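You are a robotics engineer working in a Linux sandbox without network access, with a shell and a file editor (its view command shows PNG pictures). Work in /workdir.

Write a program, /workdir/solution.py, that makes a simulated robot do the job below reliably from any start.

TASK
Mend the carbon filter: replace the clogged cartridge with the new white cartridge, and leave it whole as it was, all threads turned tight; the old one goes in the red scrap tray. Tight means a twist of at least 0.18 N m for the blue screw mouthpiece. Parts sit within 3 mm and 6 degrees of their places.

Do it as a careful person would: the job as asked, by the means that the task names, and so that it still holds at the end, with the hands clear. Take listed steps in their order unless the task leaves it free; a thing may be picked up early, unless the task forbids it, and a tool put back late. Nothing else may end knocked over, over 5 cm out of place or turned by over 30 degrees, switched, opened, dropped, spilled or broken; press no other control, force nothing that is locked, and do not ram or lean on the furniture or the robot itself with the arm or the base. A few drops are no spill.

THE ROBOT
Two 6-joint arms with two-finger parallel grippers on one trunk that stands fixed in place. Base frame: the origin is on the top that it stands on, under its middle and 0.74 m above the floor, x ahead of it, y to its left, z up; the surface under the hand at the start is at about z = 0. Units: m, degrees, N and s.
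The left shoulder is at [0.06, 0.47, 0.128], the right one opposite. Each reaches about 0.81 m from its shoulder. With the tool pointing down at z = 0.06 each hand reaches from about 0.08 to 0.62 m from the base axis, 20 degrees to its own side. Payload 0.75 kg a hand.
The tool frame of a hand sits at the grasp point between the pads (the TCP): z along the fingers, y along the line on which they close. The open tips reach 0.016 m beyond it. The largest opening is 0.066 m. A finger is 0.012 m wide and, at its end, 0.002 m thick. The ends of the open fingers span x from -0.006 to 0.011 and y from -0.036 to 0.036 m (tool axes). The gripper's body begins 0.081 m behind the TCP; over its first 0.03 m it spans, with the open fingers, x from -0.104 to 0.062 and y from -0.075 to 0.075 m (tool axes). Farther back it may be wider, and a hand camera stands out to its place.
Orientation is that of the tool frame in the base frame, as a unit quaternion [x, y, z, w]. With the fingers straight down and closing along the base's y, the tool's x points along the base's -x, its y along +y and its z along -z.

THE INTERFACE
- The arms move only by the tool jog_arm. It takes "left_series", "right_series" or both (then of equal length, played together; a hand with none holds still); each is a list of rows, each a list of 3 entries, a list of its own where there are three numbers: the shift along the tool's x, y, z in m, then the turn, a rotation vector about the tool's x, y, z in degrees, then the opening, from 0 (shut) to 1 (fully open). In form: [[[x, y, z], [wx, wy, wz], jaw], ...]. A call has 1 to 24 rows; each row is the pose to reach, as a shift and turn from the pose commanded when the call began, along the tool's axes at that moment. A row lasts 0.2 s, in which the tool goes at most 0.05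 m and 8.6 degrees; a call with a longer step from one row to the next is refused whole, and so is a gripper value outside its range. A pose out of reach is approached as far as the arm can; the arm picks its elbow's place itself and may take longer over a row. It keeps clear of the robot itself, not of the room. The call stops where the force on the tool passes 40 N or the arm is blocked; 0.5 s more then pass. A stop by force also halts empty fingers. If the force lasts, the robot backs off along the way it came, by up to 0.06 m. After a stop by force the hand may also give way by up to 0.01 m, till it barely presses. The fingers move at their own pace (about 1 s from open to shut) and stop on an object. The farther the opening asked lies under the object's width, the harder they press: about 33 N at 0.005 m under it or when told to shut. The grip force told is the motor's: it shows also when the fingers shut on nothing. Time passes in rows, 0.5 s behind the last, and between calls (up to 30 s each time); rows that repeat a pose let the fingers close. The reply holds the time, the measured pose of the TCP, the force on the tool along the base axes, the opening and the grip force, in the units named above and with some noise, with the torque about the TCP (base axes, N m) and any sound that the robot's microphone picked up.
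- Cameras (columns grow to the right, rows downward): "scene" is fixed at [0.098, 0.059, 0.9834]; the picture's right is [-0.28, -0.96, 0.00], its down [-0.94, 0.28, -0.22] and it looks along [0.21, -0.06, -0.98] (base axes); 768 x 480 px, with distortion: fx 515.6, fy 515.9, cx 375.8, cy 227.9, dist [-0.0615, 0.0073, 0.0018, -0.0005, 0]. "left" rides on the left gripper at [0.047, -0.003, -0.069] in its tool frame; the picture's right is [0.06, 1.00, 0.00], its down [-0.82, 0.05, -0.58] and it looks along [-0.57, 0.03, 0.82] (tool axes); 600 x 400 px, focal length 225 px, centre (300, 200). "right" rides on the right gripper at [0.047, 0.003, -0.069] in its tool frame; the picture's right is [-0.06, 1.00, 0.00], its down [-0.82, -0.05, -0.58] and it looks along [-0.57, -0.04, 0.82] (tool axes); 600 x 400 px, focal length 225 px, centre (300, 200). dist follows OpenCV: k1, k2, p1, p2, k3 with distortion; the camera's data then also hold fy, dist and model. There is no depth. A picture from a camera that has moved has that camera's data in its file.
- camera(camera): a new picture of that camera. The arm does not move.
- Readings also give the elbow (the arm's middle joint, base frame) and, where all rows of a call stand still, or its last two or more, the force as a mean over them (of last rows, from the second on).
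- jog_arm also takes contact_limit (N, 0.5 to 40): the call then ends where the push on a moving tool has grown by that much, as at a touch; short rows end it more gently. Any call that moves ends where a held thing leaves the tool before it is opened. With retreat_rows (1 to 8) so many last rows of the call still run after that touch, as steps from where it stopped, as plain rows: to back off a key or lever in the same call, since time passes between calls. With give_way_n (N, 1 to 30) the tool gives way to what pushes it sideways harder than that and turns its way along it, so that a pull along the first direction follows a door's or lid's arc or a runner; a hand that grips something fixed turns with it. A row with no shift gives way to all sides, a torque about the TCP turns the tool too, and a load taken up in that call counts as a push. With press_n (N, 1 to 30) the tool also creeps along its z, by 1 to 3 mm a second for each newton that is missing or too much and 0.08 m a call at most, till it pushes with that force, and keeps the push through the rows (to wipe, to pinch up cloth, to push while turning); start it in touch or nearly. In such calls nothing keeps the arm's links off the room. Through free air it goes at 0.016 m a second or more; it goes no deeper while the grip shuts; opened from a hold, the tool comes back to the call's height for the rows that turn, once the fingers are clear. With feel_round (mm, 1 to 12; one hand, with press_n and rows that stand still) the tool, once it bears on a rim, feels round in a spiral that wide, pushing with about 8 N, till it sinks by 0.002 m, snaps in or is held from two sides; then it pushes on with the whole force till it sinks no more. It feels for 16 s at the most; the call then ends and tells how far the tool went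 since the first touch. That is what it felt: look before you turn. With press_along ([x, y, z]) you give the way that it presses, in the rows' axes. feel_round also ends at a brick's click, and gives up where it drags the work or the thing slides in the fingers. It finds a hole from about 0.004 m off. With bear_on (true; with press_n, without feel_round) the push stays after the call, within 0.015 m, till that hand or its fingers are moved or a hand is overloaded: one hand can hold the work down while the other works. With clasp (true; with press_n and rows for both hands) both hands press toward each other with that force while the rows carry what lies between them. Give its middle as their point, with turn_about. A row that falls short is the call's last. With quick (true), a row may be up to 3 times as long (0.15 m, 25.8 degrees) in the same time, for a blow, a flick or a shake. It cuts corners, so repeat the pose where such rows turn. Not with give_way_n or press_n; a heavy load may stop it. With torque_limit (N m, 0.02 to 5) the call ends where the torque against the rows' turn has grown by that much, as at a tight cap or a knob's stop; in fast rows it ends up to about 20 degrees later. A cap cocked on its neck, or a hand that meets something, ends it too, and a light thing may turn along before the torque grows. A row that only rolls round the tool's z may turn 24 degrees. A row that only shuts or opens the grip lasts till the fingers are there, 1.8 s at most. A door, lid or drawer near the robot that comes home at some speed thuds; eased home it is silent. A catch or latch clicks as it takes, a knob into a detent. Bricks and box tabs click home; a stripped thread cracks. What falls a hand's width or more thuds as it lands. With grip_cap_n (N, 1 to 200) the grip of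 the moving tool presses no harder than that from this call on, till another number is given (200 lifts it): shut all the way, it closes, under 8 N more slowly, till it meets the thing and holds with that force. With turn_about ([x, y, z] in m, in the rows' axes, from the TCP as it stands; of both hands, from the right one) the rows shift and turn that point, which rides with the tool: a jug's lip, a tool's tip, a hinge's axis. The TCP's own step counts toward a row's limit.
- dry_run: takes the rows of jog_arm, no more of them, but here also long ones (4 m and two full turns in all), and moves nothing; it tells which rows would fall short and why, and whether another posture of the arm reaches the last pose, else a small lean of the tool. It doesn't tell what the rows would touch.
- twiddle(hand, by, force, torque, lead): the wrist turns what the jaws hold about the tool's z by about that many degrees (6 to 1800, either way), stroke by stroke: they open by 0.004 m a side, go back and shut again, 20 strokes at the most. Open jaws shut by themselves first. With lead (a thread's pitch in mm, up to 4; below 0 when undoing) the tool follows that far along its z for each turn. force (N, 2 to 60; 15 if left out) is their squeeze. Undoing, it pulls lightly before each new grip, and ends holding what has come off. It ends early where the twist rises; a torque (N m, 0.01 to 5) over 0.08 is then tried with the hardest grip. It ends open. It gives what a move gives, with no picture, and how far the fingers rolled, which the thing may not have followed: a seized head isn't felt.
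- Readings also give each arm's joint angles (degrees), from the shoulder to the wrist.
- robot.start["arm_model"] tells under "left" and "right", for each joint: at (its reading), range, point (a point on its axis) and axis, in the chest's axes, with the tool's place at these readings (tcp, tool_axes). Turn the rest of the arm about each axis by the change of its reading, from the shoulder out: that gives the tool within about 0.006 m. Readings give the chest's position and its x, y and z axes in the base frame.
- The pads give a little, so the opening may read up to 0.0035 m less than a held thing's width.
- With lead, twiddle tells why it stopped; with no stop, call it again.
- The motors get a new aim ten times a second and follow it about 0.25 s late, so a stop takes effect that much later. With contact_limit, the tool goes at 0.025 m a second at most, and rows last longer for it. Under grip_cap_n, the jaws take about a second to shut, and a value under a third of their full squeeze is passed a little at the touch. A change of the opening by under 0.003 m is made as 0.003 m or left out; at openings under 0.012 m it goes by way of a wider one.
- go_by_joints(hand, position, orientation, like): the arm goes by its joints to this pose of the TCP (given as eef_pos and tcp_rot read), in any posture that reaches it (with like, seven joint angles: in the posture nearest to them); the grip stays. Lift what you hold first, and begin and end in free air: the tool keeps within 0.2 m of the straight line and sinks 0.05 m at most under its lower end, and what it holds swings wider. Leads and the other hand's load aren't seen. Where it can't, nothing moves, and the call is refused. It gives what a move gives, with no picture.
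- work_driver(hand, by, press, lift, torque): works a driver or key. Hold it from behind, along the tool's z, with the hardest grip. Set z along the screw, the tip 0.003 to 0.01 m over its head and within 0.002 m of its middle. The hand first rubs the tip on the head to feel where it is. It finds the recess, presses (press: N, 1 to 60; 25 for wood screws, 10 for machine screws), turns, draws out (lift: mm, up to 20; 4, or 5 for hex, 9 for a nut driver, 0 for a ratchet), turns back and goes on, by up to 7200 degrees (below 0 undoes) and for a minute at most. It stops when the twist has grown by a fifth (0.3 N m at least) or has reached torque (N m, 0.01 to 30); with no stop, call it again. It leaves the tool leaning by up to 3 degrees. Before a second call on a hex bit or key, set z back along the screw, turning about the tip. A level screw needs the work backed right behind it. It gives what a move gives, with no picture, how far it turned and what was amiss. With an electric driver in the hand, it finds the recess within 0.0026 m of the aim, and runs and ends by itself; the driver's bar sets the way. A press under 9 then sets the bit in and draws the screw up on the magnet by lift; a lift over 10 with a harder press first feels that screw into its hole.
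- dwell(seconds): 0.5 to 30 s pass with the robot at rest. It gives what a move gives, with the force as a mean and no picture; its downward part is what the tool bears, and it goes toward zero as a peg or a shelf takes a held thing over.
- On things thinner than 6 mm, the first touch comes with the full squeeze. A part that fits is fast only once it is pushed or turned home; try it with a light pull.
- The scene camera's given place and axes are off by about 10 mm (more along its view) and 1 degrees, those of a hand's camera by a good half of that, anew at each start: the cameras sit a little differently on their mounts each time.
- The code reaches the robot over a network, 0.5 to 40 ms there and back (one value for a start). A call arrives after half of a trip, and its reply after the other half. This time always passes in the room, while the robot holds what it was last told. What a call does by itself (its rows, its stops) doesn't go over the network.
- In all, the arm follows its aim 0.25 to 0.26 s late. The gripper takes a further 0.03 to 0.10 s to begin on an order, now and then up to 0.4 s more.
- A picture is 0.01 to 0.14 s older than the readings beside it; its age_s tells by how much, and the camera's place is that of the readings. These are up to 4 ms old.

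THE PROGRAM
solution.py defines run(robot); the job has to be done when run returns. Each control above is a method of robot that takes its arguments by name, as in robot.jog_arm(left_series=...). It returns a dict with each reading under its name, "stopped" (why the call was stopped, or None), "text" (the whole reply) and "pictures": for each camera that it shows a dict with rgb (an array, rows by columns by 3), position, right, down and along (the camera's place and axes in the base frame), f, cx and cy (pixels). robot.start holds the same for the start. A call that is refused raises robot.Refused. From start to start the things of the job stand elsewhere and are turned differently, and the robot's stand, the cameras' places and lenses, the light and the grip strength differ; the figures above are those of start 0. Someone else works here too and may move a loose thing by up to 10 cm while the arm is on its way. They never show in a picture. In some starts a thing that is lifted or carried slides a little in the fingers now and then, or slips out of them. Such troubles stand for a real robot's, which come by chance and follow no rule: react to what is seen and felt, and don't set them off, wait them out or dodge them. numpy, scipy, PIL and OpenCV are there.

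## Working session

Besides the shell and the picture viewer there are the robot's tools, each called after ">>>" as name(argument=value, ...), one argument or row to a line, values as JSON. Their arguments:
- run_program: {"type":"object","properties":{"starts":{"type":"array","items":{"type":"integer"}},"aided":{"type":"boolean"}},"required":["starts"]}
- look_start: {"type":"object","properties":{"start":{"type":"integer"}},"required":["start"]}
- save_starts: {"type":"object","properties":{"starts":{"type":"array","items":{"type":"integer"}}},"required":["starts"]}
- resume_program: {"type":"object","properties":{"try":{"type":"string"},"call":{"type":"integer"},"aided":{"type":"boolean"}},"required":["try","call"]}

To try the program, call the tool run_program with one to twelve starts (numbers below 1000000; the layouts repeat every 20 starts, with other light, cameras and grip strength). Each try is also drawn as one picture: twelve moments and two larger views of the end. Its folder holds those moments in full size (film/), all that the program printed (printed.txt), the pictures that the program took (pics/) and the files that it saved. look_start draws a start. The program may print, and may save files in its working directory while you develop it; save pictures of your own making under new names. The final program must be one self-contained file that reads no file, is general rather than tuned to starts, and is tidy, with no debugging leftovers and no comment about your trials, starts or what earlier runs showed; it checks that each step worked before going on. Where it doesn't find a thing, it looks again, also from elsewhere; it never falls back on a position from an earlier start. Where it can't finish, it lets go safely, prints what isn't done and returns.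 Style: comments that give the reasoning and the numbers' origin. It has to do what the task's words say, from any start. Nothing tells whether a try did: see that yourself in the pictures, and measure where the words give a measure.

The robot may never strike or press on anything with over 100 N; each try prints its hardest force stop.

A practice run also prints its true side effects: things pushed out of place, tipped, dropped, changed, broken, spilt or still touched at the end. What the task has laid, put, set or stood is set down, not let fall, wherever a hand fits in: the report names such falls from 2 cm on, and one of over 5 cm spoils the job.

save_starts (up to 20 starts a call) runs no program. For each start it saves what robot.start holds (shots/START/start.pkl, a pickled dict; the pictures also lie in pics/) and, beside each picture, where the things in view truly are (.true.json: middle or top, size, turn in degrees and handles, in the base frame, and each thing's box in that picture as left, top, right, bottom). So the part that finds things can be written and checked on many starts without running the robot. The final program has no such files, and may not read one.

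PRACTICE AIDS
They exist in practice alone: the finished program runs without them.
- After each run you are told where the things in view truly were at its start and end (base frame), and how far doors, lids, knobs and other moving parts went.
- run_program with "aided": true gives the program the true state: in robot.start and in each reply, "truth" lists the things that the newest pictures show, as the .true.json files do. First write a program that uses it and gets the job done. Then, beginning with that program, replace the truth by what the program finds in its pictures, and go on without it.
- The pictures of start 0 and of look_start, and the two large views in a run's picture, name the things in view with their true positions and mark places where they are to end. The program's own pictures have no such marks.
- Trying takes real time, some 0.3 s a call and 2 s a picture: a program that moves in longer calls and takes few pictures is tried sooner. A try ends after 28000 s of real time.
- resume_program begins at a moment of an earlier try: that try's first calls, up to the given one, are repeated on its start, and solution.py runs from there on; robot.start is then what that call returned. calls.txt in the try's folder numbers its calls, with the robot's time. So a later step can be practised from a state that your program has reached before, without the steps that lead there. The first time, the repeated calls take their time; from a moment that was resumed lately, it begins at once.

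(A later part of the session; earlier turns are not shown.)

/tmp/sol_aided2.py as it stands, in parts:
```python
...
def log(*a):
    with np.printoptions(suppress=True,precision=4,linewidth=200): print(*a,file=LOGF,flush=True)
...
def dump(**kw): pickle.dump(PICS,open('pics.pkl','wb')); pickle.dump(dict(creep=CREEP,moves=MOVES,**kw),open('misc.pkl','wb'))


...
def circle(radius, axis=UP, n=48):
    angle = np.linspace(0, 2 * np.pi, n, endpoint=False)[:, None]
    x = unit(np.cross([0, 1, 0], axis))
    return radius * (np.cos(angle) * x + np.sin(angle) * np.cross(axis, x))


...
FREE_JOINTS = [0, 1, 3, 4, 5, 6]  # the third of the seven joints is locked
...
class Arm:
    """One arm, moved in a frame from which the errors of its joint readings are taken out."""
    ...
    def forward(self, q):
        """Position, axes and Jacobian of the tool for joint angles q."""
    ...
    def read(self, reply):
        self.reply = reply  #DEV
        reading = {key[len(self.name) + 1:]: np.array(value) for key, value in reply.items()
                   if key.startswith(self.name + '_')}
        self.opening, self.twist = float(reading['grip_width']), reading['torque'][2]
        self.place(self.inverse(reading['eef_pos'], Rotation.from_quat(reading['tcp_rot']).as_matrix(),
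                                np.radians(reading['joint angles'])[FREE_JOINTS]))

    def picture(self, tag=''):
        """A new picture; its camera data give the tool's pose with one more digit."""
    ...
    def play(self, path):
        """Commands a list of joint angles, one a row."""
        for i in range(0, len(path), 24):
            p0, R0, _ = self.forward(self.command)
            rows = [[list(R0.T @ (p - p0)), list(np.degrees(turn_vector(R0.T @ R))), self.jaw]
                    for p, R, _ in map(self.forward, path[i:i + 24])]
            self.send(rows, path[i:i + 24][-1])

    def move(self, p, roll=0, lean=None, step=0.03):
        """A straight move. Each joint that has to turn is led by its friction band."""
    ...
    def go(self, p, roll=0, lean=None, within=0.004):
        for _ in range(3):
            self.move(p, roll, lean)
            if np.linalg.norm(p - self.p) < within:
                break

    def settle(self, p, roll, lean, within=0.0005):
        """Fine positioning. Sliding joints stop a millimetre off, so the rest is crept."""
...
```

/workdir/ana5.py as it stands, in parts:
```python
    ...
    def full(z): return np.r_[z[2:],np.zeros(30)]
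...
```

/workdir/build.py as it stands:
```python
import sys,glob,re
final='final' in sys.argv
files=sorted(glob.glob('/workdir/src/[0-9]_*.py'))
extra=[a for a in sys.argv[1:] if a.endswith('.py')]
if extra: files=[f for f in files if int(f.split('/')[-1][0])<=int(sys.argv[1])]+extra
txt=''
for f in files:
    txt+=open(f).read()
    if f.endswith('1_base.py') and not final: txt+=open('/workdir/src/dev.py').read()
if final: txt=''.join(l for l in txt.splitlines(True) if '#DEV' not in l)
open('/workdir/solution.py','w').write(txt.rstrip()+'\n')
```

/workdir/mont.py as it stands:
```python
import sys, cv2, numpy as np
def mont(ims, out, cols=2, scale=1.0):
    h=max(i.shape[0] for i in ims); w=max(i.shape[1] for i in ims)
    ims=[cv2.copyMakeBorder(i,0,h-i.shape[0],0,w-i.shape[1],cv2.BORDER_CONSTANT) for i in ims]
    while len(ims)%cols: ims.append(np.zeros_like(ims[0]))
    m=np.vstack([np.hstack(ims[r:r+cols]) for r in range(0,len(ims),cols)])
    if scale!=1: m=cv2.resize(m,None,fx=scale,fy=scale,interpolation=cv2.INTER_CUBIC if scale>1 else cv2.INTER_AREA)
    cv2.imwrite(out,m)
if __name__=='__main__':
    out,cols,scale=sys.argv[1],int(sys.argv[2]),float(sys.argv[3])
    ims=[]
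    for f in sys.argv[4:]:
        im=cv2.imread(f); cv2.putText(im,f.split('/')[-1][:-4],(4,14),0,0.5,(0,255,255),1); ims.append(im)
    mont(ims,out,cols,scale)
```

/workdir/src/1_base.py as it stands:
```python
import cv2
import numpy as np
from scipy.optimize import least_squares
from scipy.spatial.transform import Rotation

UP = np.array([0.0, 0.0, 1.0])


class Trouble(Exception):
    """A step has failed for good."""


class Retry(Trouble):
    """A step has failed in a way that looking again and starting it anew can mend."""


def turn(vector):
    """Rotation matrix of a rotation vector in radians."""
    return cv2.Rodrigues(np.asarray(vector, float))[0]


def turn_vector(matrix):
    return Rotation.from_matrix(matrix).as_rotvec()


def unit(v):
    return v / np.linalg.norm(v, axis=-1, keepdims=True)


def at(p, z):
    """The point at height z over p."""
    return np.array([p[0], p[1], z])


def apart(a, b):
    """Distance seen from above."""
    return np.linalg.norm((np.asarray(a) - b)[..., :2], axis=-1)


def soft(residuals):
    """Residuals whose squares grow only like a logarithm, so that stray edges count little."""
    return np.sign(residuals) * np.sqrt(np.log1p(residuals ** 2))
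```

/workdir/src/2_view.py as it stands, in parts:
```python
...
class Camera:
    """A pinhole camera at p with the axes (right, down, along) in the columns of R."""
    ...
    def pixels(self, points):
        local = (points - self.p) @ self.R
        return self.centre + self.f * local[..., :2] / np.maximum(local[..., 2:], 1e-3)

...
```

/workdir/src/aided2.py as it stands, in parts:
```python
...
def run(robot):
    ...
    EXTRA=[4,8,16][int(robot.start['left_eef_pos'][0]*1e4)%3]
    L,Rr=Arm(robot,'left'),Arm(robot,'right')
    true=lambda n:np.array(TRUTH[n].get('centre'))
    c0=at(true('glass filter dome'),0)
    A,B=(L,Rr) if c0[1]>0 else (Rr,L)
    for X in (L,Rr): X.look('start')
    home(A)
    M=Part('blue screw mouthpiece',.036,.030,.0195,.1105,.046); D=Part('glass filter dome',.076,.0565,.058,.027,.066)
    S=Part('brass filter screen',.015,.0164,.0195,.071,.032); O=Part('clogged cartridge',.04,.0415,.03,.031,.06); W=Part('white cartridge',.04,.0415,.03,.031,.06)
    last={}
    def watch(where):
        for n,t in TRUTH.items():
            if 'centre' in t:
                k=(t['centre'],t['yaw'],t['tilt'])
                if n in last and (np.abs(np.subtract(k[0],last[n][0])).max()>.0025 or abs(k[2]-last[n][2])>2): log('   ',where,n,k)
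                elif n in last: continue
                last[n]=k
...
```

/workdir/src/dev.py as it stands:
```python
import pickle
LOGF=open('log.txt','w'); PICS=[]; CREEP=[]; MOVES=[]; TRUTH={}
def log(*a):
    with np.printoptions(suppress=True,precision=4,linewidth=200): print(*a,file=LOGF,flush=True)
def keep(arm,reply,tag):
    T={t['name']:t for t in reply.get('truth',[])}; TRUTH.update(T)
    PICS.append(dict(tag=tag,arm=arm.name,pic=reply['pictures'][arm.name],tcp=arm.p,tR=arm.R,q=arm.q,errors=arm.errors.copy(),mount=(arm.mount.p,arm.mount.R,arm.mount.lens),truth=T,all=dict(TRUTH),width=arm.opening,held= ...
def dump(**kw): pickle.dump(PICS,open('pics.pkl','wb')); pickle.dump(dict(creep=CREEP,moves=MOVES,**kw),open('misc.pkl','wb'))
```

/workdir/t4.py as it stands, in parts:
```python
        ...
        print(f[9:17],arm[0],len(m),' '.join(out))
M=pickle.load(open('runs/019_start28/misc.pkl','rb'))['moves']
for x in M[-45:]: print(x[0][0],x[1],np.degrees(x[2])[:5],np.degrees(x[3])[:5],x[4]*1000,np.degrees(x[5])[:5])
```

```bash
cd /workdir && cat > src/probe.py <<'E'
FINE=[1,3,4]
def ramp(X,j,way,step,n,rec):
    """raise one joint's command in small steps, note the motion"""
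    q0=X.q.copy(); p0=X.p.copy(); base=X.q+X.sag; J=X.forward(X.q)[2][:3,j]; out=[]
    for k in range(1,n+1):
        c=base.copy(); c[j]+=way*k*step; X.play([c]*2)
        d=X.p-p0; m=d@J/(J@J); out.append((np.degrees(way*k*step),np.degrees(m),np.linalg.norm(d-m*J)*1000))
    rec.append((X.name,j,way,p0,np.array(out)))
    X.play([X.q+X.sag]*3)
def run(robot):
    L,R=Arm(robot,'left'),Arm(robot,'right'); rec=[]
    for X in (L,R): X.move(np.array([.38,.33*np.sign(X.shoulder[1]),.25]))
    for X in (L,R):
        s=np.sign(X.shoulder[1])
        for p,lean in (([.3,.07*s,.18],0),([.3,-.02*s,.18],8),([.25,.22*s,.18],0)):
            X.go(np.array(p),0,lean); X.play([X.q+X.sag]*3); X.play([X.q+X.sag]*3)
            for j,step,n in ((3,.06,20),(4,.06,20),(1,.15,18),(0,.04,16)):
                for way in (-1,1): ramp(X,j,way,np.radians(step),n,rec)
        X.move(np.array([.38,.33*s,.25]))
    pickle.dump(rec,open('rec.pkl','wb'))
E
python3 build.py 3 src/probe.py
```

```text
(no output)
```

>>> run_program(
  starts=[21,28],
  aided=true,
)

```text
start 21: the program ran to its end; ended at 954 s after 978 calls; force stops 0; side effects: none; picture: runs/020_start21/film.png
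truly, at the start (base frame, m): white cartridge middle [0.228, -0.262, 0.031], turned -54.0 degrees; glass filter dome middle [0.255, 0.002, 0.065], turned -90.0 degrees; blue screw mouthpiece middle [0.255, 0.002, 0.121], turned -90.0 degrees; scrap top [0.215, 0.237, 0.015], turned -90.0 degrees; filter leaflet middle [0.522, 0.002, 0.144], turned -90.0 degrees; steel filter foot middle [0.266, 0.002, 0.064], turned -90.0 degrees; green work board middle [0.365, 0.002, 0.006], turned -90.0 degrees; red scrap tray middle [0.215, 0.237, 0.02], turned -90.0 degrees
truly, at the end (base frame, m): white cartridge middle [0.228, -0.262, 0.031], turned -54.0 degrees; glass filter dome middle [0.255, 0.002, 0.065], turned -90.0 degrees; blue screw mouthpiece middle [0.255, 0.002, 0.121], turned -90.0 degrees; scrap top [0.215, 0.237, 0.015], turned -90.0 degrees; red scrap tray middle [0.215, 0.237, 0.02], turned -90.0 degrees; filter leaflet middle [0.522, 0.002, 0.144], turned -90.0 degrees; green work board middle [0.365, 0.002, 0.006], turned -90.0 degrees; steel filter foot middle [0.266, 0.002, 0.064], turned -90.0 degrees

start 28: the program ran to its end; ended at 952 s after 970 calls; force stops 0; side effects: none; picture: runs/020_start28/film.png
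truly, at the start (base frame, m): white cartridge middle [0.193, -0.253, 0.031], turned -125.0 degrees; glass filter dome middle [0.305, -0.048, 0.065], turned -90.0 degrees; blue screw mouthpiece middle [0.305, -0.048, 0.121], turned -90.0 degrees; scrap top [0.265, 0.187, 0.015], turned -90.0 degrees; steel filter foot middle [0.316, -0.048, 0.064], turned -90.0 degrees; red scrap tray middle [0.265, 0.187, 0.02], turned -90.0 degrees; green work board middle [0.415, -0.048, 0.006], turned -90.0 degrees; filter leaflet middle [0.572, -0.048, 0.144], turned -90.0 degrees
truly, at the end (base frame, m): white cartridge middle [0.193, -0.253, 0.031], turned -125.0 degrees; glass filter dome middle [0.305, -0.048, 0.065], turned -90.0 degrees; blue screw mouthpiece middle [0.305, -0.048, 0.121], turned -90.0 degrees; scrap top [0.265, 0.187, 0.015], turned -90.0 degrees; red scrap tray middle [0.265, 0.187, 0.02], turned -90.0 degrees; steel filter foot middle [0.316, -0.048, 0.064], turned -90.0 degrees; filter leaflet middle [0.572, -0.048, 0.144], turned -90.0 degrees; green work board middle [0.415, -0.048, 0.006], turned -90.0 degrees
```

```bash
cd /workdir && cat > t5.py <<'E'
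import pickle,glob,numpy as np,cv2
img=np.full((1000,1600,3),255,np.uint8)
for r,f in enumerate(sorted(glob.glob('runs/020_*/rec.pkl'))):
    rec=pickle.load(open(f,'rb'))
    for i,(name,j,way,p0,o) in enumerate(rec):
        col={3:0,4:1,1:2,0:3}[j]; ox,oy=col*400+200,r*500+250; top={3:1.25,4:1.25,1:2.8,0:.7}[j]; k=190/top
        cv2.line(img,(ox-190,oy),(ox+190,oy),(200,200,200)); cv2.line(img,(ox,oy-240),(ox,oy+240),(200,200,200))
        for t in np.arange(-top,top,.1 if top<2 else .5): t=round(t/(.1 if top<2 else .5))*(.1 if top<2 else .5); cv2.line(img,(int(ox+t*k),oy-3),(int(ox+t*k),oy+3),(0,0,0))
        c=[(255,0,0),(0,160,0),(0,0,255)][(i//8)%3]; c=c if name=='left' else tuple(int(x*.5) for x in c)
        pts=np.c_[ox+o[:,0]*k,oy-o[:,1]*k].astype(np.int32); cv2.polylines(img,[pts],False,c,1,cv2.LINE_AA)
        for q in pts: cv2.circle(img,tuple(map(int,q)),2,c,-1)
        cv2.putText(img,f'joint {j}',(ox-190,oy-220),0,.6,(0,0,0))
    print([round(o[:,2].max(),1) for *_,o in rec])
cv2.imwrite('v/m.png',img)
E
python3 t5.py
```

```text
[np.float64(1.0), np.float64(1.0), np.float64(1.6), np.float64(1.2), np.float64(1.2), np.float64(2.3), np.float64(1.1), np.float64(0.8), np.float64(4.2), np.float64(3.3), np.float64(3.2), np.float64(2.8), np.float64(2.3), np.float64(2.2), np.float64(2.9), np.float64(4.6), np.float64(2.3), np.float64(2.1), np.float64(2.2), np.float64(1.6), np.float64(2.4), np.float64(2.5), np.float64(2.4), np.float64(2.4), np.float64(0.7), np.float64(1.5), np.float64(0.8), np.float64(0.7), np.float64(1.8), np.float64(1.0), np.float64(1.0), np.float64(1.0), np.float64(2.5), np.float64(3.5), np.float64(3.0), np.float64(2.4), np.float64(1.4), np.float64(1.6), np.float64(5.6), np.float64(6.3), np.float64(1.5), np.float64(2.2), np.float64(1.4), np.float64(0.6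), np.float64(1.3), np.float64(1.5), np.float64(1.6), np.float64(1.6)]
[np.float64(1.7), np.float64(2.4), np.float64(1.9), np.float64(1.4), np.float64(1.8), np.float64(1.5), np.float64(1.3), np.float64(1.8), np.float64(1.2), np.float64(1.7), np.float64(1.9), np.float64(2.4), np.float64(1.0), np.float64(1.3), np.float64(2.1), np.float64(3.5), np.float64(0.9), np.float64(0.5), np.float64(0.5), np.float64(0.9), np.float64(1.4), np.float64(1.0), np.float64(0.3), np.float64(0.5), np.float64(1.0), np.float64(0.9), np.float64(1.1), np.float64(2.0), np.float64(1.0), np.float64(1.9), np.float64(0.6), np.float64(0.7), np.float64(2.1), np.float64(3.5), np.float64(3.0), np.float64(2.0), np.float64(1.4), np.float64(2.0), np.float64(1.3), np.float64(1.4), np.float64(1.2), np.float64(1.4), np.float64(1.0), np.float64(2.0), np.float64(0.7), np.float64(1.1), np.float64(0.7), np.float64(0.9)]
```

View /workdir/v/m.png

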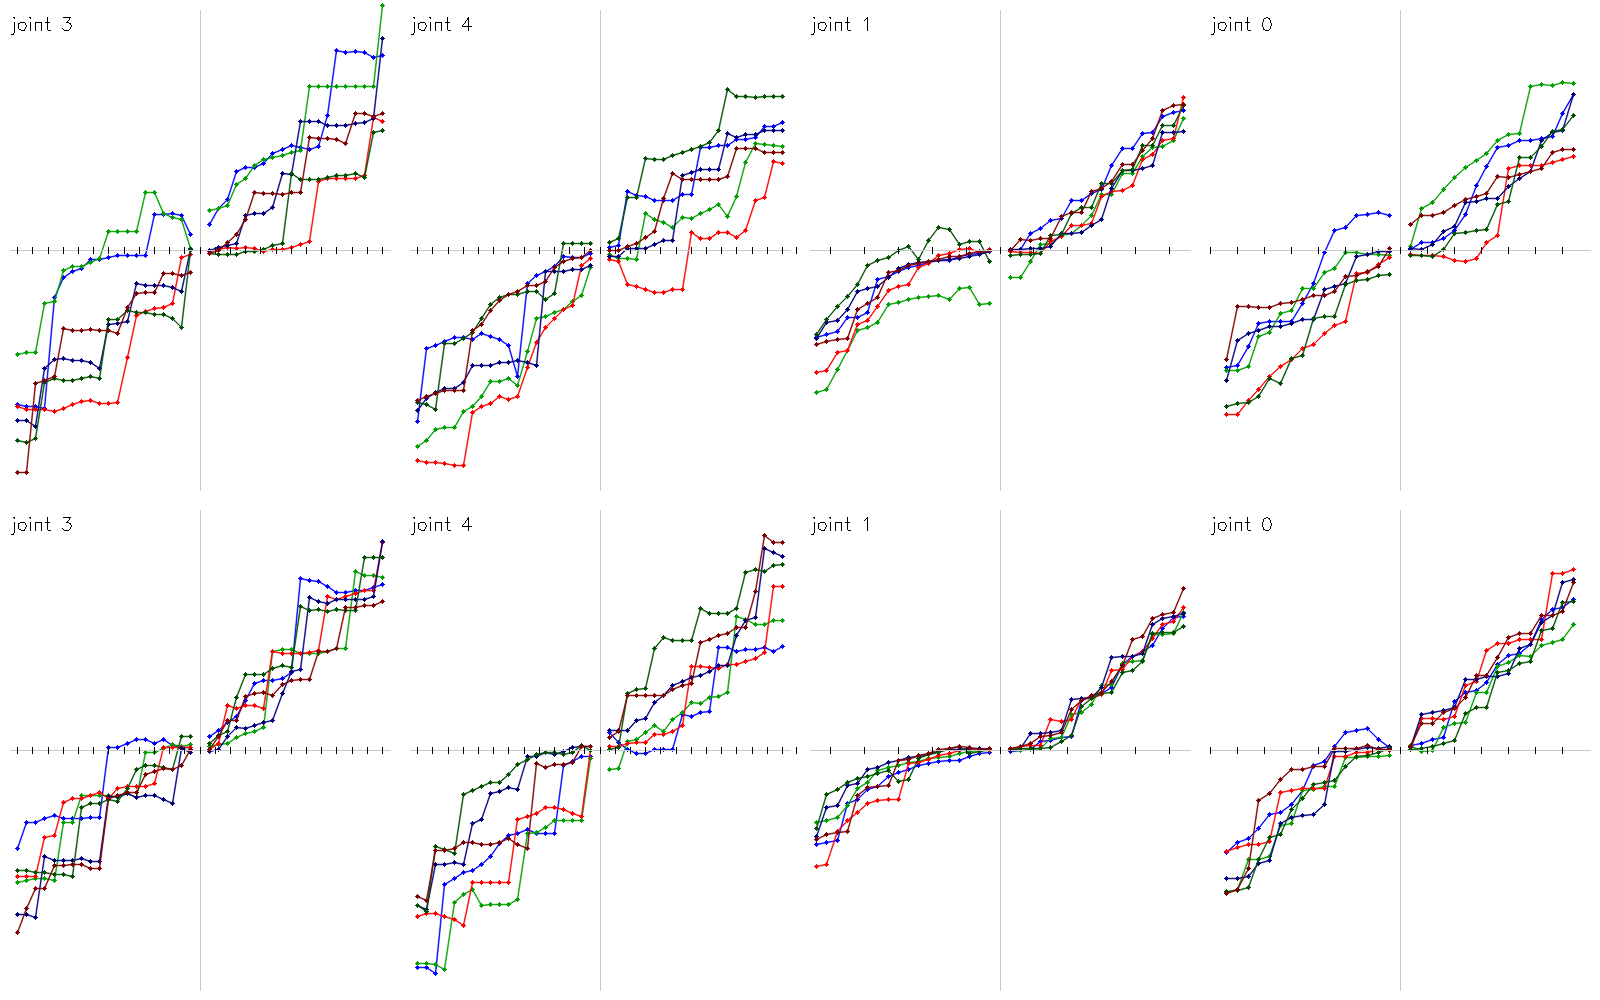

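```bash
cd /workdir && python3 - <<'E'
import re,glob,numpy as np
R=[]
for f in sorted(glob.glob('runs/019_*/log.txt')):
    for l in open(f):
        if l.startswith('settle'):
            R.append([float(x) for x in re.findall(r'-?\d+\.?\d*',l)])
R=np.array(R); print(len(R))
print('iters',np.percentile(R[:,0],[10,50,90]),'lat0',np.percentile(np.hypot(R[:,1],R[:,2]),[50,90,99]).round(1),'lat',np.percentile(np.hypot(R[:,4],R[:,5]),[50,90,99]).round(1),'z0',np.percentile(R[:,3],[1,10,50,90,99]),'z',np.percentile(R[:,6],[1,10,50,90,99]))
E
cat > src/probe.py <<'E'
def run(robot):
    L,R=Arm(robot,'left'),Arm(robot,'right'); rec=[]; rng=np.random.default_rng(0)
    for X in (L,R): X.move(np.array([.38,.33*np.sign(X.shoulder[1]),.25]))
    def note(X,tag):
        r=X.reply; qn=X.q.copy(); X.picture(); PICS.pop()
        rec.append(dict(tag=tag,arm=X.name,t=r['time'],q=X.q.copy(),qn=qn,qr=np.radians(r[X.name+'_joint angles'])[FREE_JOINTS],cmd=X.command.copy(),sag=X.sag.copy(),p=X.p.copy(),R=X.R.copy(),F=r.get(X.name+'_mean force'),T=r[X.name+'_torque'],J=X.forward(X.q)[2]))
    for X in (L,R):
        s=np.sign(X.shoulder[1])
        for p,lean in (([.3,.07*s,.18],0),([.3,-.02*s,.18],8)):
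            p=np.array(p)
            for k in range(4):
                X.go(p+[*rng.uniform(-.03,.03,2),.02],0,lean); X.settle(p,0,lean); note(X,'settled')
                c=X.command.copy(); X.play([c+np.eye(6)[1]*np.radians(.75+1.15*i/5) for i in (0,1,2,3,4,5,5)]); note(X,'sunk')
            X.play([X.q+X.sag]*3); note(X,'hold')
            for k in range(12): X.read(robot.dwell(seconds=5)); note(X,'hold')
        X.move(np.array([.38,.33*s,.25]))
    pickle.dump(rec,open('rec.pkl','wb'))
E
python3 build.py 3 src/probe.py
```

```text
246
iters [ 0.  7. 19.] lat0 [1.3 2.8 4. ] lat [0.6 1.3 4.8] z0 [-1.92   0.     0.3    3.6   11.435] z [-3.755 -0.8    0.2    1.75   6.73 ]
```

>>> run_program(
  starts=[21,28],
  aided=true,
)

```text
start 21: the program crashed; ended at 276 s after 147 calls; force stops 0; side effects: none; picture: runs/021_start21/film.png
truly, at the start (base frame, m): white cartridge middle [0.228, -0.262, 0.031], turned -54.0 degrees; glass filter dome middle [0.255, 0.002, 0.065], turned -90.0 degrees; blue screw mouthpiece middle [0.255, 0.002, 0.121], turned -90.0 degrees; scrap top [0.215, 0.237, 0.015], turned -90.0 degrees; filter leaflet middle [0.522, 0.002, 0.144], turned -90.0 degrees; steel filter foot middle [0.266, 0.002, 0.064], turned -90.0 degrees; green work board middle [0.365, 0.002, 0.006], turned -90.0 degrees; red scrap tray middle [0.215, 0.237, 0.02], turned -90.0 degrees
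truly, at the end (base frame, m): white cartridge middle [0.228, -0.262, 0.031], turned -54.0 degrees; glass filter dome middle [0.255, 0.002, 0.065], turned -90.0 degrees; blue screw mouthpiece middle [0.255, 0.002, 0.121], turned -90.0 degrees; scrap top [0.215, 0.237, 0.015], turned -90.0 degrees; steel filter foot middle [0.266, 0.002, 0.064], turned -90.0 degrees; green work board middle [0.365, 0.002, 0.006], turned -90.0 degrees; filter leaflet middle [0.522, 0.002, 0.144], turned -90.0 degrees; red scrap tray middle [0.215, 0.237, 0.02], turned -90.0 degrees
Traceback (most recent call last):
  File "solution.py", line 404, in run
    X.go(p+[*rng.uniform(-.03,.03,2),.02],0,lean); X.settle(p,0,lean); note(X,'settled')
    ~~~~^^^^^^^^^^^^^^^^^^^^^^^^^^^^^^^^^^^^^^^^^
  File "solution.py", line 354, in go
    self.move(p, roll, lean)
    ~~~~~~~~~^^^^^^^^^^^^^^^
  File "solution.py", line 349, in move
    self.play([self.q + self.sag] * 3)
    ~~~~~~~~~^^^^^^^^^^^^^^^^^^^^^^^^^
  File "solution.py", line 325, in play
    self.send(rows, path[i:i + 24][-1])
    ~~~~~~~~~^^^^^^^^^^^^^^^^^^^^^^^^^^
  File "solution.py", line 301, in send
    reply = self.robot.jog_arm(**{self.name + '_series': rows}, **limits)
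Refused: row 1 steps farther than a row can; nothing moved

start 28: the program crashed; ended at 271 s after 141 calls; force stops 0; side effects: none; picture: runs/021_start28/film.png
truly, at the start (base frame, m): white cartridge middle [0.193, -0.253, 0.031], turned -125.0 degrees; glass filter dome middle [0.305, -0.048, 0.065], turned -90.0 degrees; blue screw mouthpiece middle [0.305, -0.048, 0.121], turned -90.0 degrees; scrap top [0.265, 0.187, 0.015], turned -90.0 degrees; steel filter foot middle [0.316, -0.048, 0.064], turned -90.0 degrees; red scrap tray middle [0.265, 0.187, 0.02], turned -90.0 degrees; green work board middle [0.415, -0.048, 0.006], turned -90.0 degrees; filter leaflet middle [0.572, -0.048, 0.144], turned -90.0 degrees
truly, at the end (base frame, m): white cartridge middle [0.193, -0.253, 0.031], turned -125.0 degrees; glass filter dome middle [0.305, -0.048, 0.065], turned -90.0 degrees; blue screw mouthpiece middle [0.305, -0.048, 0.121], turned -90.0 degrees; steel filter foot middle [0.316, -0.048, 0.064], turned -90.0 degrees; green work board middle [0.415, -0.048, 0.006], turned -90.0 degrees; filter leaflet middle [0.572, -0.048, 0.144], turned -90.0 degrees; red scrap tray middle [0.265, 0.187, 0.02], turned -90.0 degrees
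Traceback (most recent call last):
  File "solution.py", line 404, in run
    X.go(p+[*rng.uniform(-.03,.03,2),.02],0,lean); X.settle(p,0,lean); note(X,'settled')
    ~~~~^^^^^^^^^^^^^^^^^^^^^^^^^^^^^^^^^^^^^^^^^
  File "solution.py", line 354, in go
    self.move(p, roll, lean)
    ~~~~~~~~~^^^^^^^^^^^^^^^
  File "solution.py", line 349, in move
    self.play([self.q + self.sag] * 3)
    ~~~~~~~~~^^^^^^^^^^^^^^^^^^^^^^^^^
  File "solution.py", line 325, in play
    self.send(rows, path[i:i + 24][-1])
    ~~~~~~~~~^^^^^^^^^^^^^^^^^^^^^^^^^^
  File "solution.py", line 301, in send
    reply = self.robot.jog_arm(**{self.name + '_series': rows}, **limits)
Refused: row 1 steps farther than a row can; nothing moved
```

```bash
cd /workdir && sed -i 's/(\[.3,-.02\*s,.18\],8)/([.3,.0*s,.17],12)/; s/\[\*rng.uniform(-.03,.03,2),.02\]/[*rng.uniform(-.03,.0,2)*[1,-s],.015]/' src/probe.py && python3 build.py 3 src/probe.py
```

```text
(no output)
```

>>> run_program(
  starts=[21,28],
  aided=true,
)

```text
start 21: the program ran to its end; ended at 862 s after 434 calls; force stops 0; side effects: none; picture: runs/022_start21/film.png
truly, at the start (base frame, m): white cartridge middle [0.228, -0.262, 0.031], turned -54.0 degrees; glass filter dome middle [0.255, 0.002, 0.065], turned -90.0 degrees; blue screw mouthpiece middle [0.255, 0.002, 0.121], turned -90.0 degrees; scrap top [0.215, 0.237, 0.015], turned -90.0 degrees; filter leaflet middle [0.522, 0.002, 0.144], turned -90.0 degrees; steel filter foot middle [0.266, 0.002, 0.064], turned -90.0 degrees; green work board middle [0.365, 0.002, 0.006], turned -90.0 degrees; red scrap tray middle [0.215, 0.237, 0.02], turned -90.0 degrees
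truly, at the end (base frame, m): white cartridge middle [0.228, -0.262, 0.031], turned -54.0 degrees; glass filter dome middle [0.255, 0.002, 0.065], turned -90.0 degrees; blue screw mouthpiece middle [0.255, 0.002, 0.121], turned -90.0 degrees; scrap top [0.215, 0.237, 0.015], turned -90.0 degrees; red scrap tray middle [0.215, 0.237, 0.02], turned -90.0 degrees; filter leaflet middle [0.522, 0.002, 0.144], turned -90.0 degrees; green work board middle [0.365, 0.002, 0.006], turned -90.0 degrees; steel filter foot middle [0.266, 0.002, 0.064], turned -90.0 degrees

start 28: the program ran to its end; ended at 854 s after 438 calls; force stops 0; side effects: none; picture: runs/022_start28/film.png
truly, at the start (base frame, m): white cartridge middle [0.193, -0.253, 0.031], turned -125.0 degrees; glass filter dome middle [0.305, -0.048, 0.065], turned -90.0 degrees; blue screw mouthpiece middle [0.305, -0.048, 0.121], turned -90.0 degrees; scrap top [0.265, 0.187, 0.015], turned -90.0 degrees; steel filter foot middle [0.316, -0.048, 0.064], turned -90.0 degrees; red scrap tray middle [0.265, 0.187, 0.02], turned -90.0 degrees; green work board middle [0.415, -0.048, 0.006], turned -90.0 degrees; filter leaflet middle [0.572, -0.048, 0.144], turned -90.0 degrees
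truly, at the end (base frame, m): white cartridge middle [0.193, -0.253, 0.031], turned -125.0 degrees; glass filter dome middle [0.305, -0.048, 0.065], turned -90.0 degrees; blue screw mouthpiece middle [0.305, -0.048, 0.121], turned -90.0 degrees; scrap top [0.265, 0.187, 0.015], turned -90.0 degrees; red scrap tray middle [0.265, 0.187, 0.02], turned -90.0 degrees; steel filter foot middle [0.316, -0.048, 0.064], turned -90.0 degrees; filter leaflet middle [0.572, -0.048, 0.144], turned -90.0 degrees; green work board middle [0.415, -0.048, 0.006], turned -90.0 degrees
```

```bash
cd /workdir && cat > t6.py <<'E'
import pickle,glob,numpy as np
np.set_printoptions(suppress=True,precision=2,linewidth=220)
for f in sorted(glob.glob('runs/022_*/rec.pkl')):
    rec=pickle.load(open(f,'rb')); print(f)
    print('qn-q',np.degrees([r['qn']-r['q'] for r in rec]).std(0),'qr-q mean',np.degrees([r['qr']-r['q'] for r in rec]).mean(0),'sd',np.degrees([r['qr']-r['q'] for r in rec]).std(0))
    for a,b in zip(rec,rec[1:]):
        if b['tag']=='sunk':
            P=lambda r:r['p']+r['R'][:,2]*.05
            print(a['arm'][0],((P(b)-P(a))*1000).round(1),np.degrees(b['q']-a['q']),'sag',np.degrees(a['sag']))
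    H=[r for r in rec if r['tag']=='hold']
    for k in range(0,len(H),13):
        h=H[k:k+13]; print('hold',h[0]['arm'][0],'lead0',np.degrees(h[0]['cmd']-h[0]['q']))
        for i in (1,3,6,12): print('   ',np.degrees(h[i]['q']-h[0]['q']),((h[i]['p']-h[0]['p'])*1000).round(1),'tau',h[i]['J'].T@np.r_[h[i]['F'] if h[i]['F'] is not None else [0,0,0],h[i]['T']])
E
python3 t6.py
```

```text
runs/022_start21/rec.pkl
qn-q [0.05 0.06 0.09 0.05 0.08 0.06] qr-q mean [ 0.03  0.04 -0.1   0.09  0.01  0.03] sd [0.04 0.06 0.11 0.03 0.05 0.03]
l [ 0.3 -1.  -8.1] [ 0.06  1.   -0.   -0.07 -0.24  0.03] sag [-0.07 -0.24  0.02  0.   -0.17  0.25]
l [  0.3  -0.3 -10.1] [ 0.01  1.32 -0.12 -0.06  0.03  0.02] sag [-0.11 -0.05 -0.39  0.   -0.    0.25]
l [ 0.8 -1.4 -7.2] [ 0.03  0.88 -0.   -0.04 -0.38  0.31] sag [-0.05 -0.27 -0.05  0.1  -0.34  0.25]
l [ 0.2  0.6 -9.1] [-0.03  1.1   0.03 -0.05  0.06  0.33] sag [-0.07 -0.2   0.15  0.1  -0.34  0.25]
l [ 0.2 -0.8 -8.4] [ 0.06  0.86  0.1  -0.1  -0.32  0.07] sag [-0.   -0.22  0.06  0.1  -0.21  0.25]
l [ 0.5  0.1 -9. ] [ 0.04  0.79  0.33 -0.19 -0.42  0.41] sag [-0.04 -0.14  0.   -0.03 -0.21  0.25]
l [ 0.7 -0.7 -9.3] [ 0.03  1.08 -0.13 -0.14 -0.14  0.02] sag [-0.11 -0.21 -0.2   0.07  0.02  0.13]
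l [-0.1  0.4 -9. ] [ 0.03  0.92  0.05 -0.09 -0.01  0.01] sag [-0.04 -0.21 -0.05  0.23 -0.07  0.03]
r [-0.2  0.4 -9.3] [-0.04  1.12  0.04  0.18 -0.11 -0.05] sag [-0.07  0.    0.02  0.   -0.06  0.18]
r [ 0.9 -0.3 -9.7] [ 0.    1.26 -0.1  -0.21  0.03  0.02] sag [-0.09  0.13 -0.31  0.   -0.06  0.18]
r [-0.3  0.6 -9. ] [-0.02  1.04  0.1   0.18 -0.19 -0.  ] sag [-0.09 -0.27  0.12  0.33 -0.28  0.18]
r [ -0.1  -0.1 -10.1] [ 0.02  1.28 -0.05 -0.03  0.08  0.39] sag [-0.09  0.09 -0.02  0.2  -0.01  0.18]
r [-0.5 -0.2 -6.8] [ 0.02  0.72 -0.    0.03  0.06  0.04] sag [-0.2  -0.34  0.15  0.33 -0.22  0.12]
r [ 0.2 -0.9 -8.5] [-0.12  0.84  0.09  0.13  0.04 -0.15] sag [-0.2  -0.24  0.05  0.33 -0.03  0.02]
r [-0.7  0.  -7.8] [ 0.04  0.61  0.39  0.06 -0.36  0.02] sag [-0.11 -0.28  0.23  0.33 -0.26  0.02]
r [ 0.6  0.  -7.1] [-0.03  0.75  0.02 -0.07 -0.11  0.3 ] sag [-0.18 -0.28  0.15  0.26 -0.26  0.02]
hold l lead0 [-0.04 -0.2   0.12  0.18 -0.29  0.27]
    [-0.   -0.01  0.06 -0.02 -0.03  0.  ] [ 0.   0.1 -0.2] tau [-0.02 -0.42 -0.83  0.04 -0.39  0.01]
    [-0.01 -0.02  0.12 -0.06 -0.1  -0.01] [ 0.2  0.2 -0.5] tau [-0.01 -0.13 -0.3   0.06 -0.13  0.07]
    [-0.02 -0.04  0.13 -0.09 -0.11 -0.02] [ 0.3  0.3 -0.4] tau [-0.02  0.02 -0.07  0.03 -0.07  0.03]
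    [-0.01 -0.05  0.13 -0.11 -0.12 -0.01] [ 0.3  0.3 -0.3] tau [-0.03  0.05  0.02  0.01 -0.01  0.01]
hold l lead0 [-0.02 -0.22 -0.06  0.33 -0.06  0.05]
    [-0.02 -0.01  0.02  0.02 -0.    0.  ] [ 0.1  0.1 -0. ] tau [ 0.16 -0.11 -0.34 -0.02 -0.25 -0.01]
    [-0.05  0.    0.01  0.05 -0.03  0.01] [ 0.3  0.1 -0.1] tau [ 0.06 -0.01 -0.15 -0.06 -0.13  0.02]
    [-0.08 -0.02  0.02  0.08 -0.04 -0.  ] [0.4 0.2 0. ] tau [ 0.03  0.03 -0.05 -0.02 -0.06  0.02]
    [-0.09 -0.05  0.04  0.11 -0.04 -0.01] [0.4 0.2 0.2] tau [ 0.06 -0.01 -0.05  0.03 -0.04 -0.01]
hold r lead0 [-0.11  0.11  0.02  0.16 -0.26 -0.01]
    [-0.03  0.03 -0.07  0.02  0.    0.01] [0.3 0.1 0.1] tau [ 0.06  0.22  0.94 -0.03  0.67  0.01]
    [-0.1   0.12 -0.15  0.06  0.01  0.  ] [ 0.8  0.2 -0.2] tau [ 0.16 -0.12  0.12  0.02  0.16 -0.06]
    [-0.12  0.14 -0.15  0.09  0.01  0.03] [ 0.9  0.2 -0.4] tau [ 0.04 -0.05  0.07 -0.03  0.1  -0.02]
    [-0.14  0.17 -0.13  0.12 -0.    0.04] [ 1.   0.1 -0.7] tau [ 0.06 -0.02  0.05 -0.02  0.07 -0.04]
hold r lead0 [-0.19 -0.27  0.11  0.28 -0.27  0.02]
    [ 0.04 -0.04  0.16 -0.04 -0.04  0.02] [-0.4 -0.3 -0.6] tau [-0.01 -1.15 -2.46  0.02 -1.5  -0.02]
    [ 0.06 -0.11  0.32 -0.07 -0.11  0.02] [-0.6 -0.6 -0.8] tau [-0.02 -0.27 -0.88  0.05 -0.59 -0.01]
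    [ 0.07 -0.17  0.36 -0.1  -0.14  0.03] [-0.7 -0.7 -0.4] tau [-0.02 -0.08 -0.36 -0.   -0.28 -0.02]
    [ 0.06 -0.21  0.31 -0.11 -0.14  0.05] [-0.5 -0.6  0.3] tau [ 0.05 -0.01 -0.09  0.02 -0.07 -0.01]
runs/022_start28/rec.pkl
qn-q [0.05 0.17 0.27 0.05 0.13 0.06] qr-q mean [ 0.03  0.03 -0.04  0.02 -0.02  0.02] sd [0.06 0.16 0.26 0.03 0.1  0.07]
l [ 0.4 -0.4 -9.5] [-0.    1.2  -0.07 -0.03 -0.06  0.  ] sag [-0.01  0.28 -0.37 -0.3   0.12  0.27]
l [ 0.  -0.2 -8.9] [ 0.04  1.13 -0.05 -0.05  0.    0.31] sag [ 0.02  0.04 -0.17 -0.23  0.03  0.27]
l [-0.3 -0.1 -9.5] [ 0.04  1.19 -0.05 -0.    0.06  0.41] sag [ 0.13  0.18 -0.17 -0.23  0.07  0.27]
l [ -0.2   0.1 -10.9] [ 0.04  1.25  0.13 -0.04 -0.12  0.01] sag [ 0.15  0.07  0.1  -0.16  0.03  0.27]
l [ -0.6   1.2 -10.6] [ 0.02  1.11  0.   -0.05  0.25  0.02] sag [ 0.07 -0.07  0.2  -0.07  0.01  0.27]
l [-0.5  0.4 -8.6] [-0.    0.85  0.11  0.08 -0.02 -0.02] sag [ 0.07 -0.03  0.11 -0.03  0.01  0.27]
l [ -0.1   0.2 -12. ] [ 0.03  1.2   0.15 -0.05 -0.16  0.02] sag [ 0.07  0.06  0.11 -0.03  0.01  0.27]
l [ -0.6   0.9 -11.1] [ 0.03  1.19 -0.05 -0.03  0.25  0.03] sag [ 0.13  0.07 -0.   -0.16  0.01  0.27]
r [-0.6  0.9 -9.6] [ 0.04  1.21 -0.04  0.16 -0.08  0.02] sag [-0.05 -0.23  0.03  0.4   0.09  0.06]
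r [-0.4  0.6 -8.7] [-0.01  1.14 -0.11  0.16  0.04  0.  ] sag [-0.05 -0.2  -0.14  0.36  0.09  0.06]
r [-0.   1.1 -7.7] [ 0.01  1.07 -0.2   0.1  -0.02  0.  ] sag [-0.05 -0.23 -0.1   0.36  0.09  0.06]
r [-0.7 -1.  -7.8] [ 0.04  0.97 -0.02 -0.06  0.29  0.05] sag [-0.09 -0.18 -0.11  0.13  0.09  0.06]
r [ 0.3 -0.1 -6.9] [ 0.01  0.67  0.12 -0.1  -0.16  0.01] sag [ 0.03 -0.45  0.11  0.2  -0.09  0.06]
r [-0.1 -0.6 -9.1] [ 0.04  0.99 -0.05 -0.13  0.15  0.03] sag [ 0.03 -0.4   0.23  0.2  -0.14  0.06]
r [-0.3  0.4 -7.7] [ 0.04  0.84 -0.01  0.   -0.08  0.04] sag [ 0.01 -0.29  0.09  0.2  -0.14  0.06]
r [  0.2  -1.5 -11. ] [ 0.03  1.21 -0.1  -0.26  0.34  0.01] sag [ 0.01 -0.41  0.13  0.2  -0.14  0.06]
hold l lead0 [ 0.14  0.11  0.08 -0.14 -0.18  0.28]
    [ 0.01  0.07 -0.19 -0.02  0.07 -0.  ] [ 0.2 -0.4  0.4] tau [-0.08  0.91  2.29  0.04  1.32  0.03]
    [ 0.02  0.14 -0.29 -0.04  0.1   0.03] [ 0.4 -0.7  0.3] tau [-0.01  0.14  0.81  0.05  0.53 -0.04]
    [ 0.03  0.24 -0.35 -0.07  0.16  0.04] [ 0.4 -0.8 -0.1] tau [ 0.02 -0.03  0.35  0.02  0.31 -0.02]
    [ 0.04  0.34 -0.38 -0.09  0.18  0.06] [ 0.5 -0.9 -0.8] tau [-0.02 -0.06  0.13 -0.02  0.16 -0.02]
hold l lead0 [ 0.14  0.07  0.27 -0.12 -0.47  0.29]
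    [ 0.01  0.07 -0.17 -0.02  0.04  0.01] [ 0.2 -0.5  0.4] tau [-0.02  1.08  2.74  0.03  1.79  0.02]
    [-0.    0.17 -0.34 -0.05  0.13  0.  ] [ 0.6 -0.7  0.3] tau [-0.03  0.17  1.02  0.07  0.76  0.02]
    [-0.    0.3  -0.37 -0.09  0.13 -0.  ] [ 0.8 -0.8 -0.6] tau [ 0.03 -0.12  0.32  0.04  0.31 -0.01]
    [ 0.01  0.37 -0.33 -0.12  0.13 -0.  ] [ 0.7 -0.7 -1.6] tau [-0.08 -0.07  0.11 -0.01  0.12  0.  ]
hold r lead0 [-0.05 -0.17 -0.21  0.09  0.06  0.07]
    [-0.05 -0.01  0.11  0.01 -0.03 -0.04] [ 0.2 -0.5 -0.5] tau [ 0.14 -0.89 -2.51  0.05 -1.49 -0.  ]
    [-0.08 -0.1   0.24  0.   -0.1  -0.05] [ 0.2 -0.9 -0.4] tau [ 0.05 -0.13 -0.93  0.05 -0.63  0.04]
    [-0.1  -0.2   0.24  0.   -0.12 -0.04] [ 0.4 -0.9  0.4] tau [ 0.    0.17  0.   -0.01 -0.06  0.03]
    [-0.11 -0.25  0.19 -0.   -0.14 -0.06] [ 0.6 -0.8  1.1] tau [ 0.01 -0.05 -0.11 -0.   -0.07  0.  ]
hold r lead0 [ 0.03 -0.42  0.17  0.25 -0.22  0.07]
    [ 0.01 -0.01  0.02 -0.02 -0.03  0.  ] [0. 0. 0.] tau [-0.07 -0.14 -0.38  0.04 -0.24  0.06]
    [ 0.01 -0.03  0.03 -0.05 -0.06  0.01] [0.1 0.  0.2] tau [-0.01 -0.04 -0.19  0.03 -0.14  0.02]
    [ 0.02 -0.05  0.02 -0.08 -0.06  0.01] [0.1 0.1 0.4] tau [-0.02  0.15  0.01 -0.03 -0.04 -0.03]
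    [ 0.04 -0.06 -0.02 -0.1  -0.03  0.03] [0.  0.2 0.7] tau [-0.05 -0.02 -0.05 -0.04 -0.04  0.02]
```

```bash
cd /workdir && python3 - <<'E'
import pickle,cv2,numpy as np,glob
from mont import mont
exec(open('src/1_base.py').read()+open('src/2_view.py').read())
out=[]
want={'blue screw mouthpiece':[], 'brass filter screen':[], 'glass filter dome':[], 'white cartridge':[]}
for run in ['019_start28','019_start30','016_start3','019_start31']:
    P=pickle.load(open(f'runs/{run}/pics.pkl','rb'))
    for p in P:
        mp,mR,lens=p['mount']; v=Camera(p['tcp']+p['tR']@mp,p['tR']@mR,lens)
        for n in want:
            t=p['truth'].get(n)
            if not t or p['held']==n: continue
            c=np.array(t['centre']); d=c-v.p; ang=np.degrees(np.arccos(-d[2]/np.linalg.norm(d))); uv=v.pixels(c)
            if 60<uv[0]<540 and 50<uv[1]<160 and c[2]<.055: want[n].append((ang/np.linalg.norm(d),run,p,uv,np.linalg.norm(d),ang))
for n,l in want.items():
    l.sort(key=lambda x:-x[0])
    for _,run,p,uv,d,ang in l[0:30:6]:
        h=int((.07 if 'dome' in n else .04)/d*225); im=cv2.getRectSubPix(p['pic']['rgb'][...,::-1].copy(),(2*h,2*h),tuple(map(float,uv)))
        im=cv2.resize(im,(320,320),interpolation=cv2.INTER_CUBIC); cv2.putText(im,'%.2f %d'%(d,ang),(4,14),0,.5,(0,255,255)); out.append(im)
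mont(out,'v/m.png',5)
E
```

```text
(no output)
```

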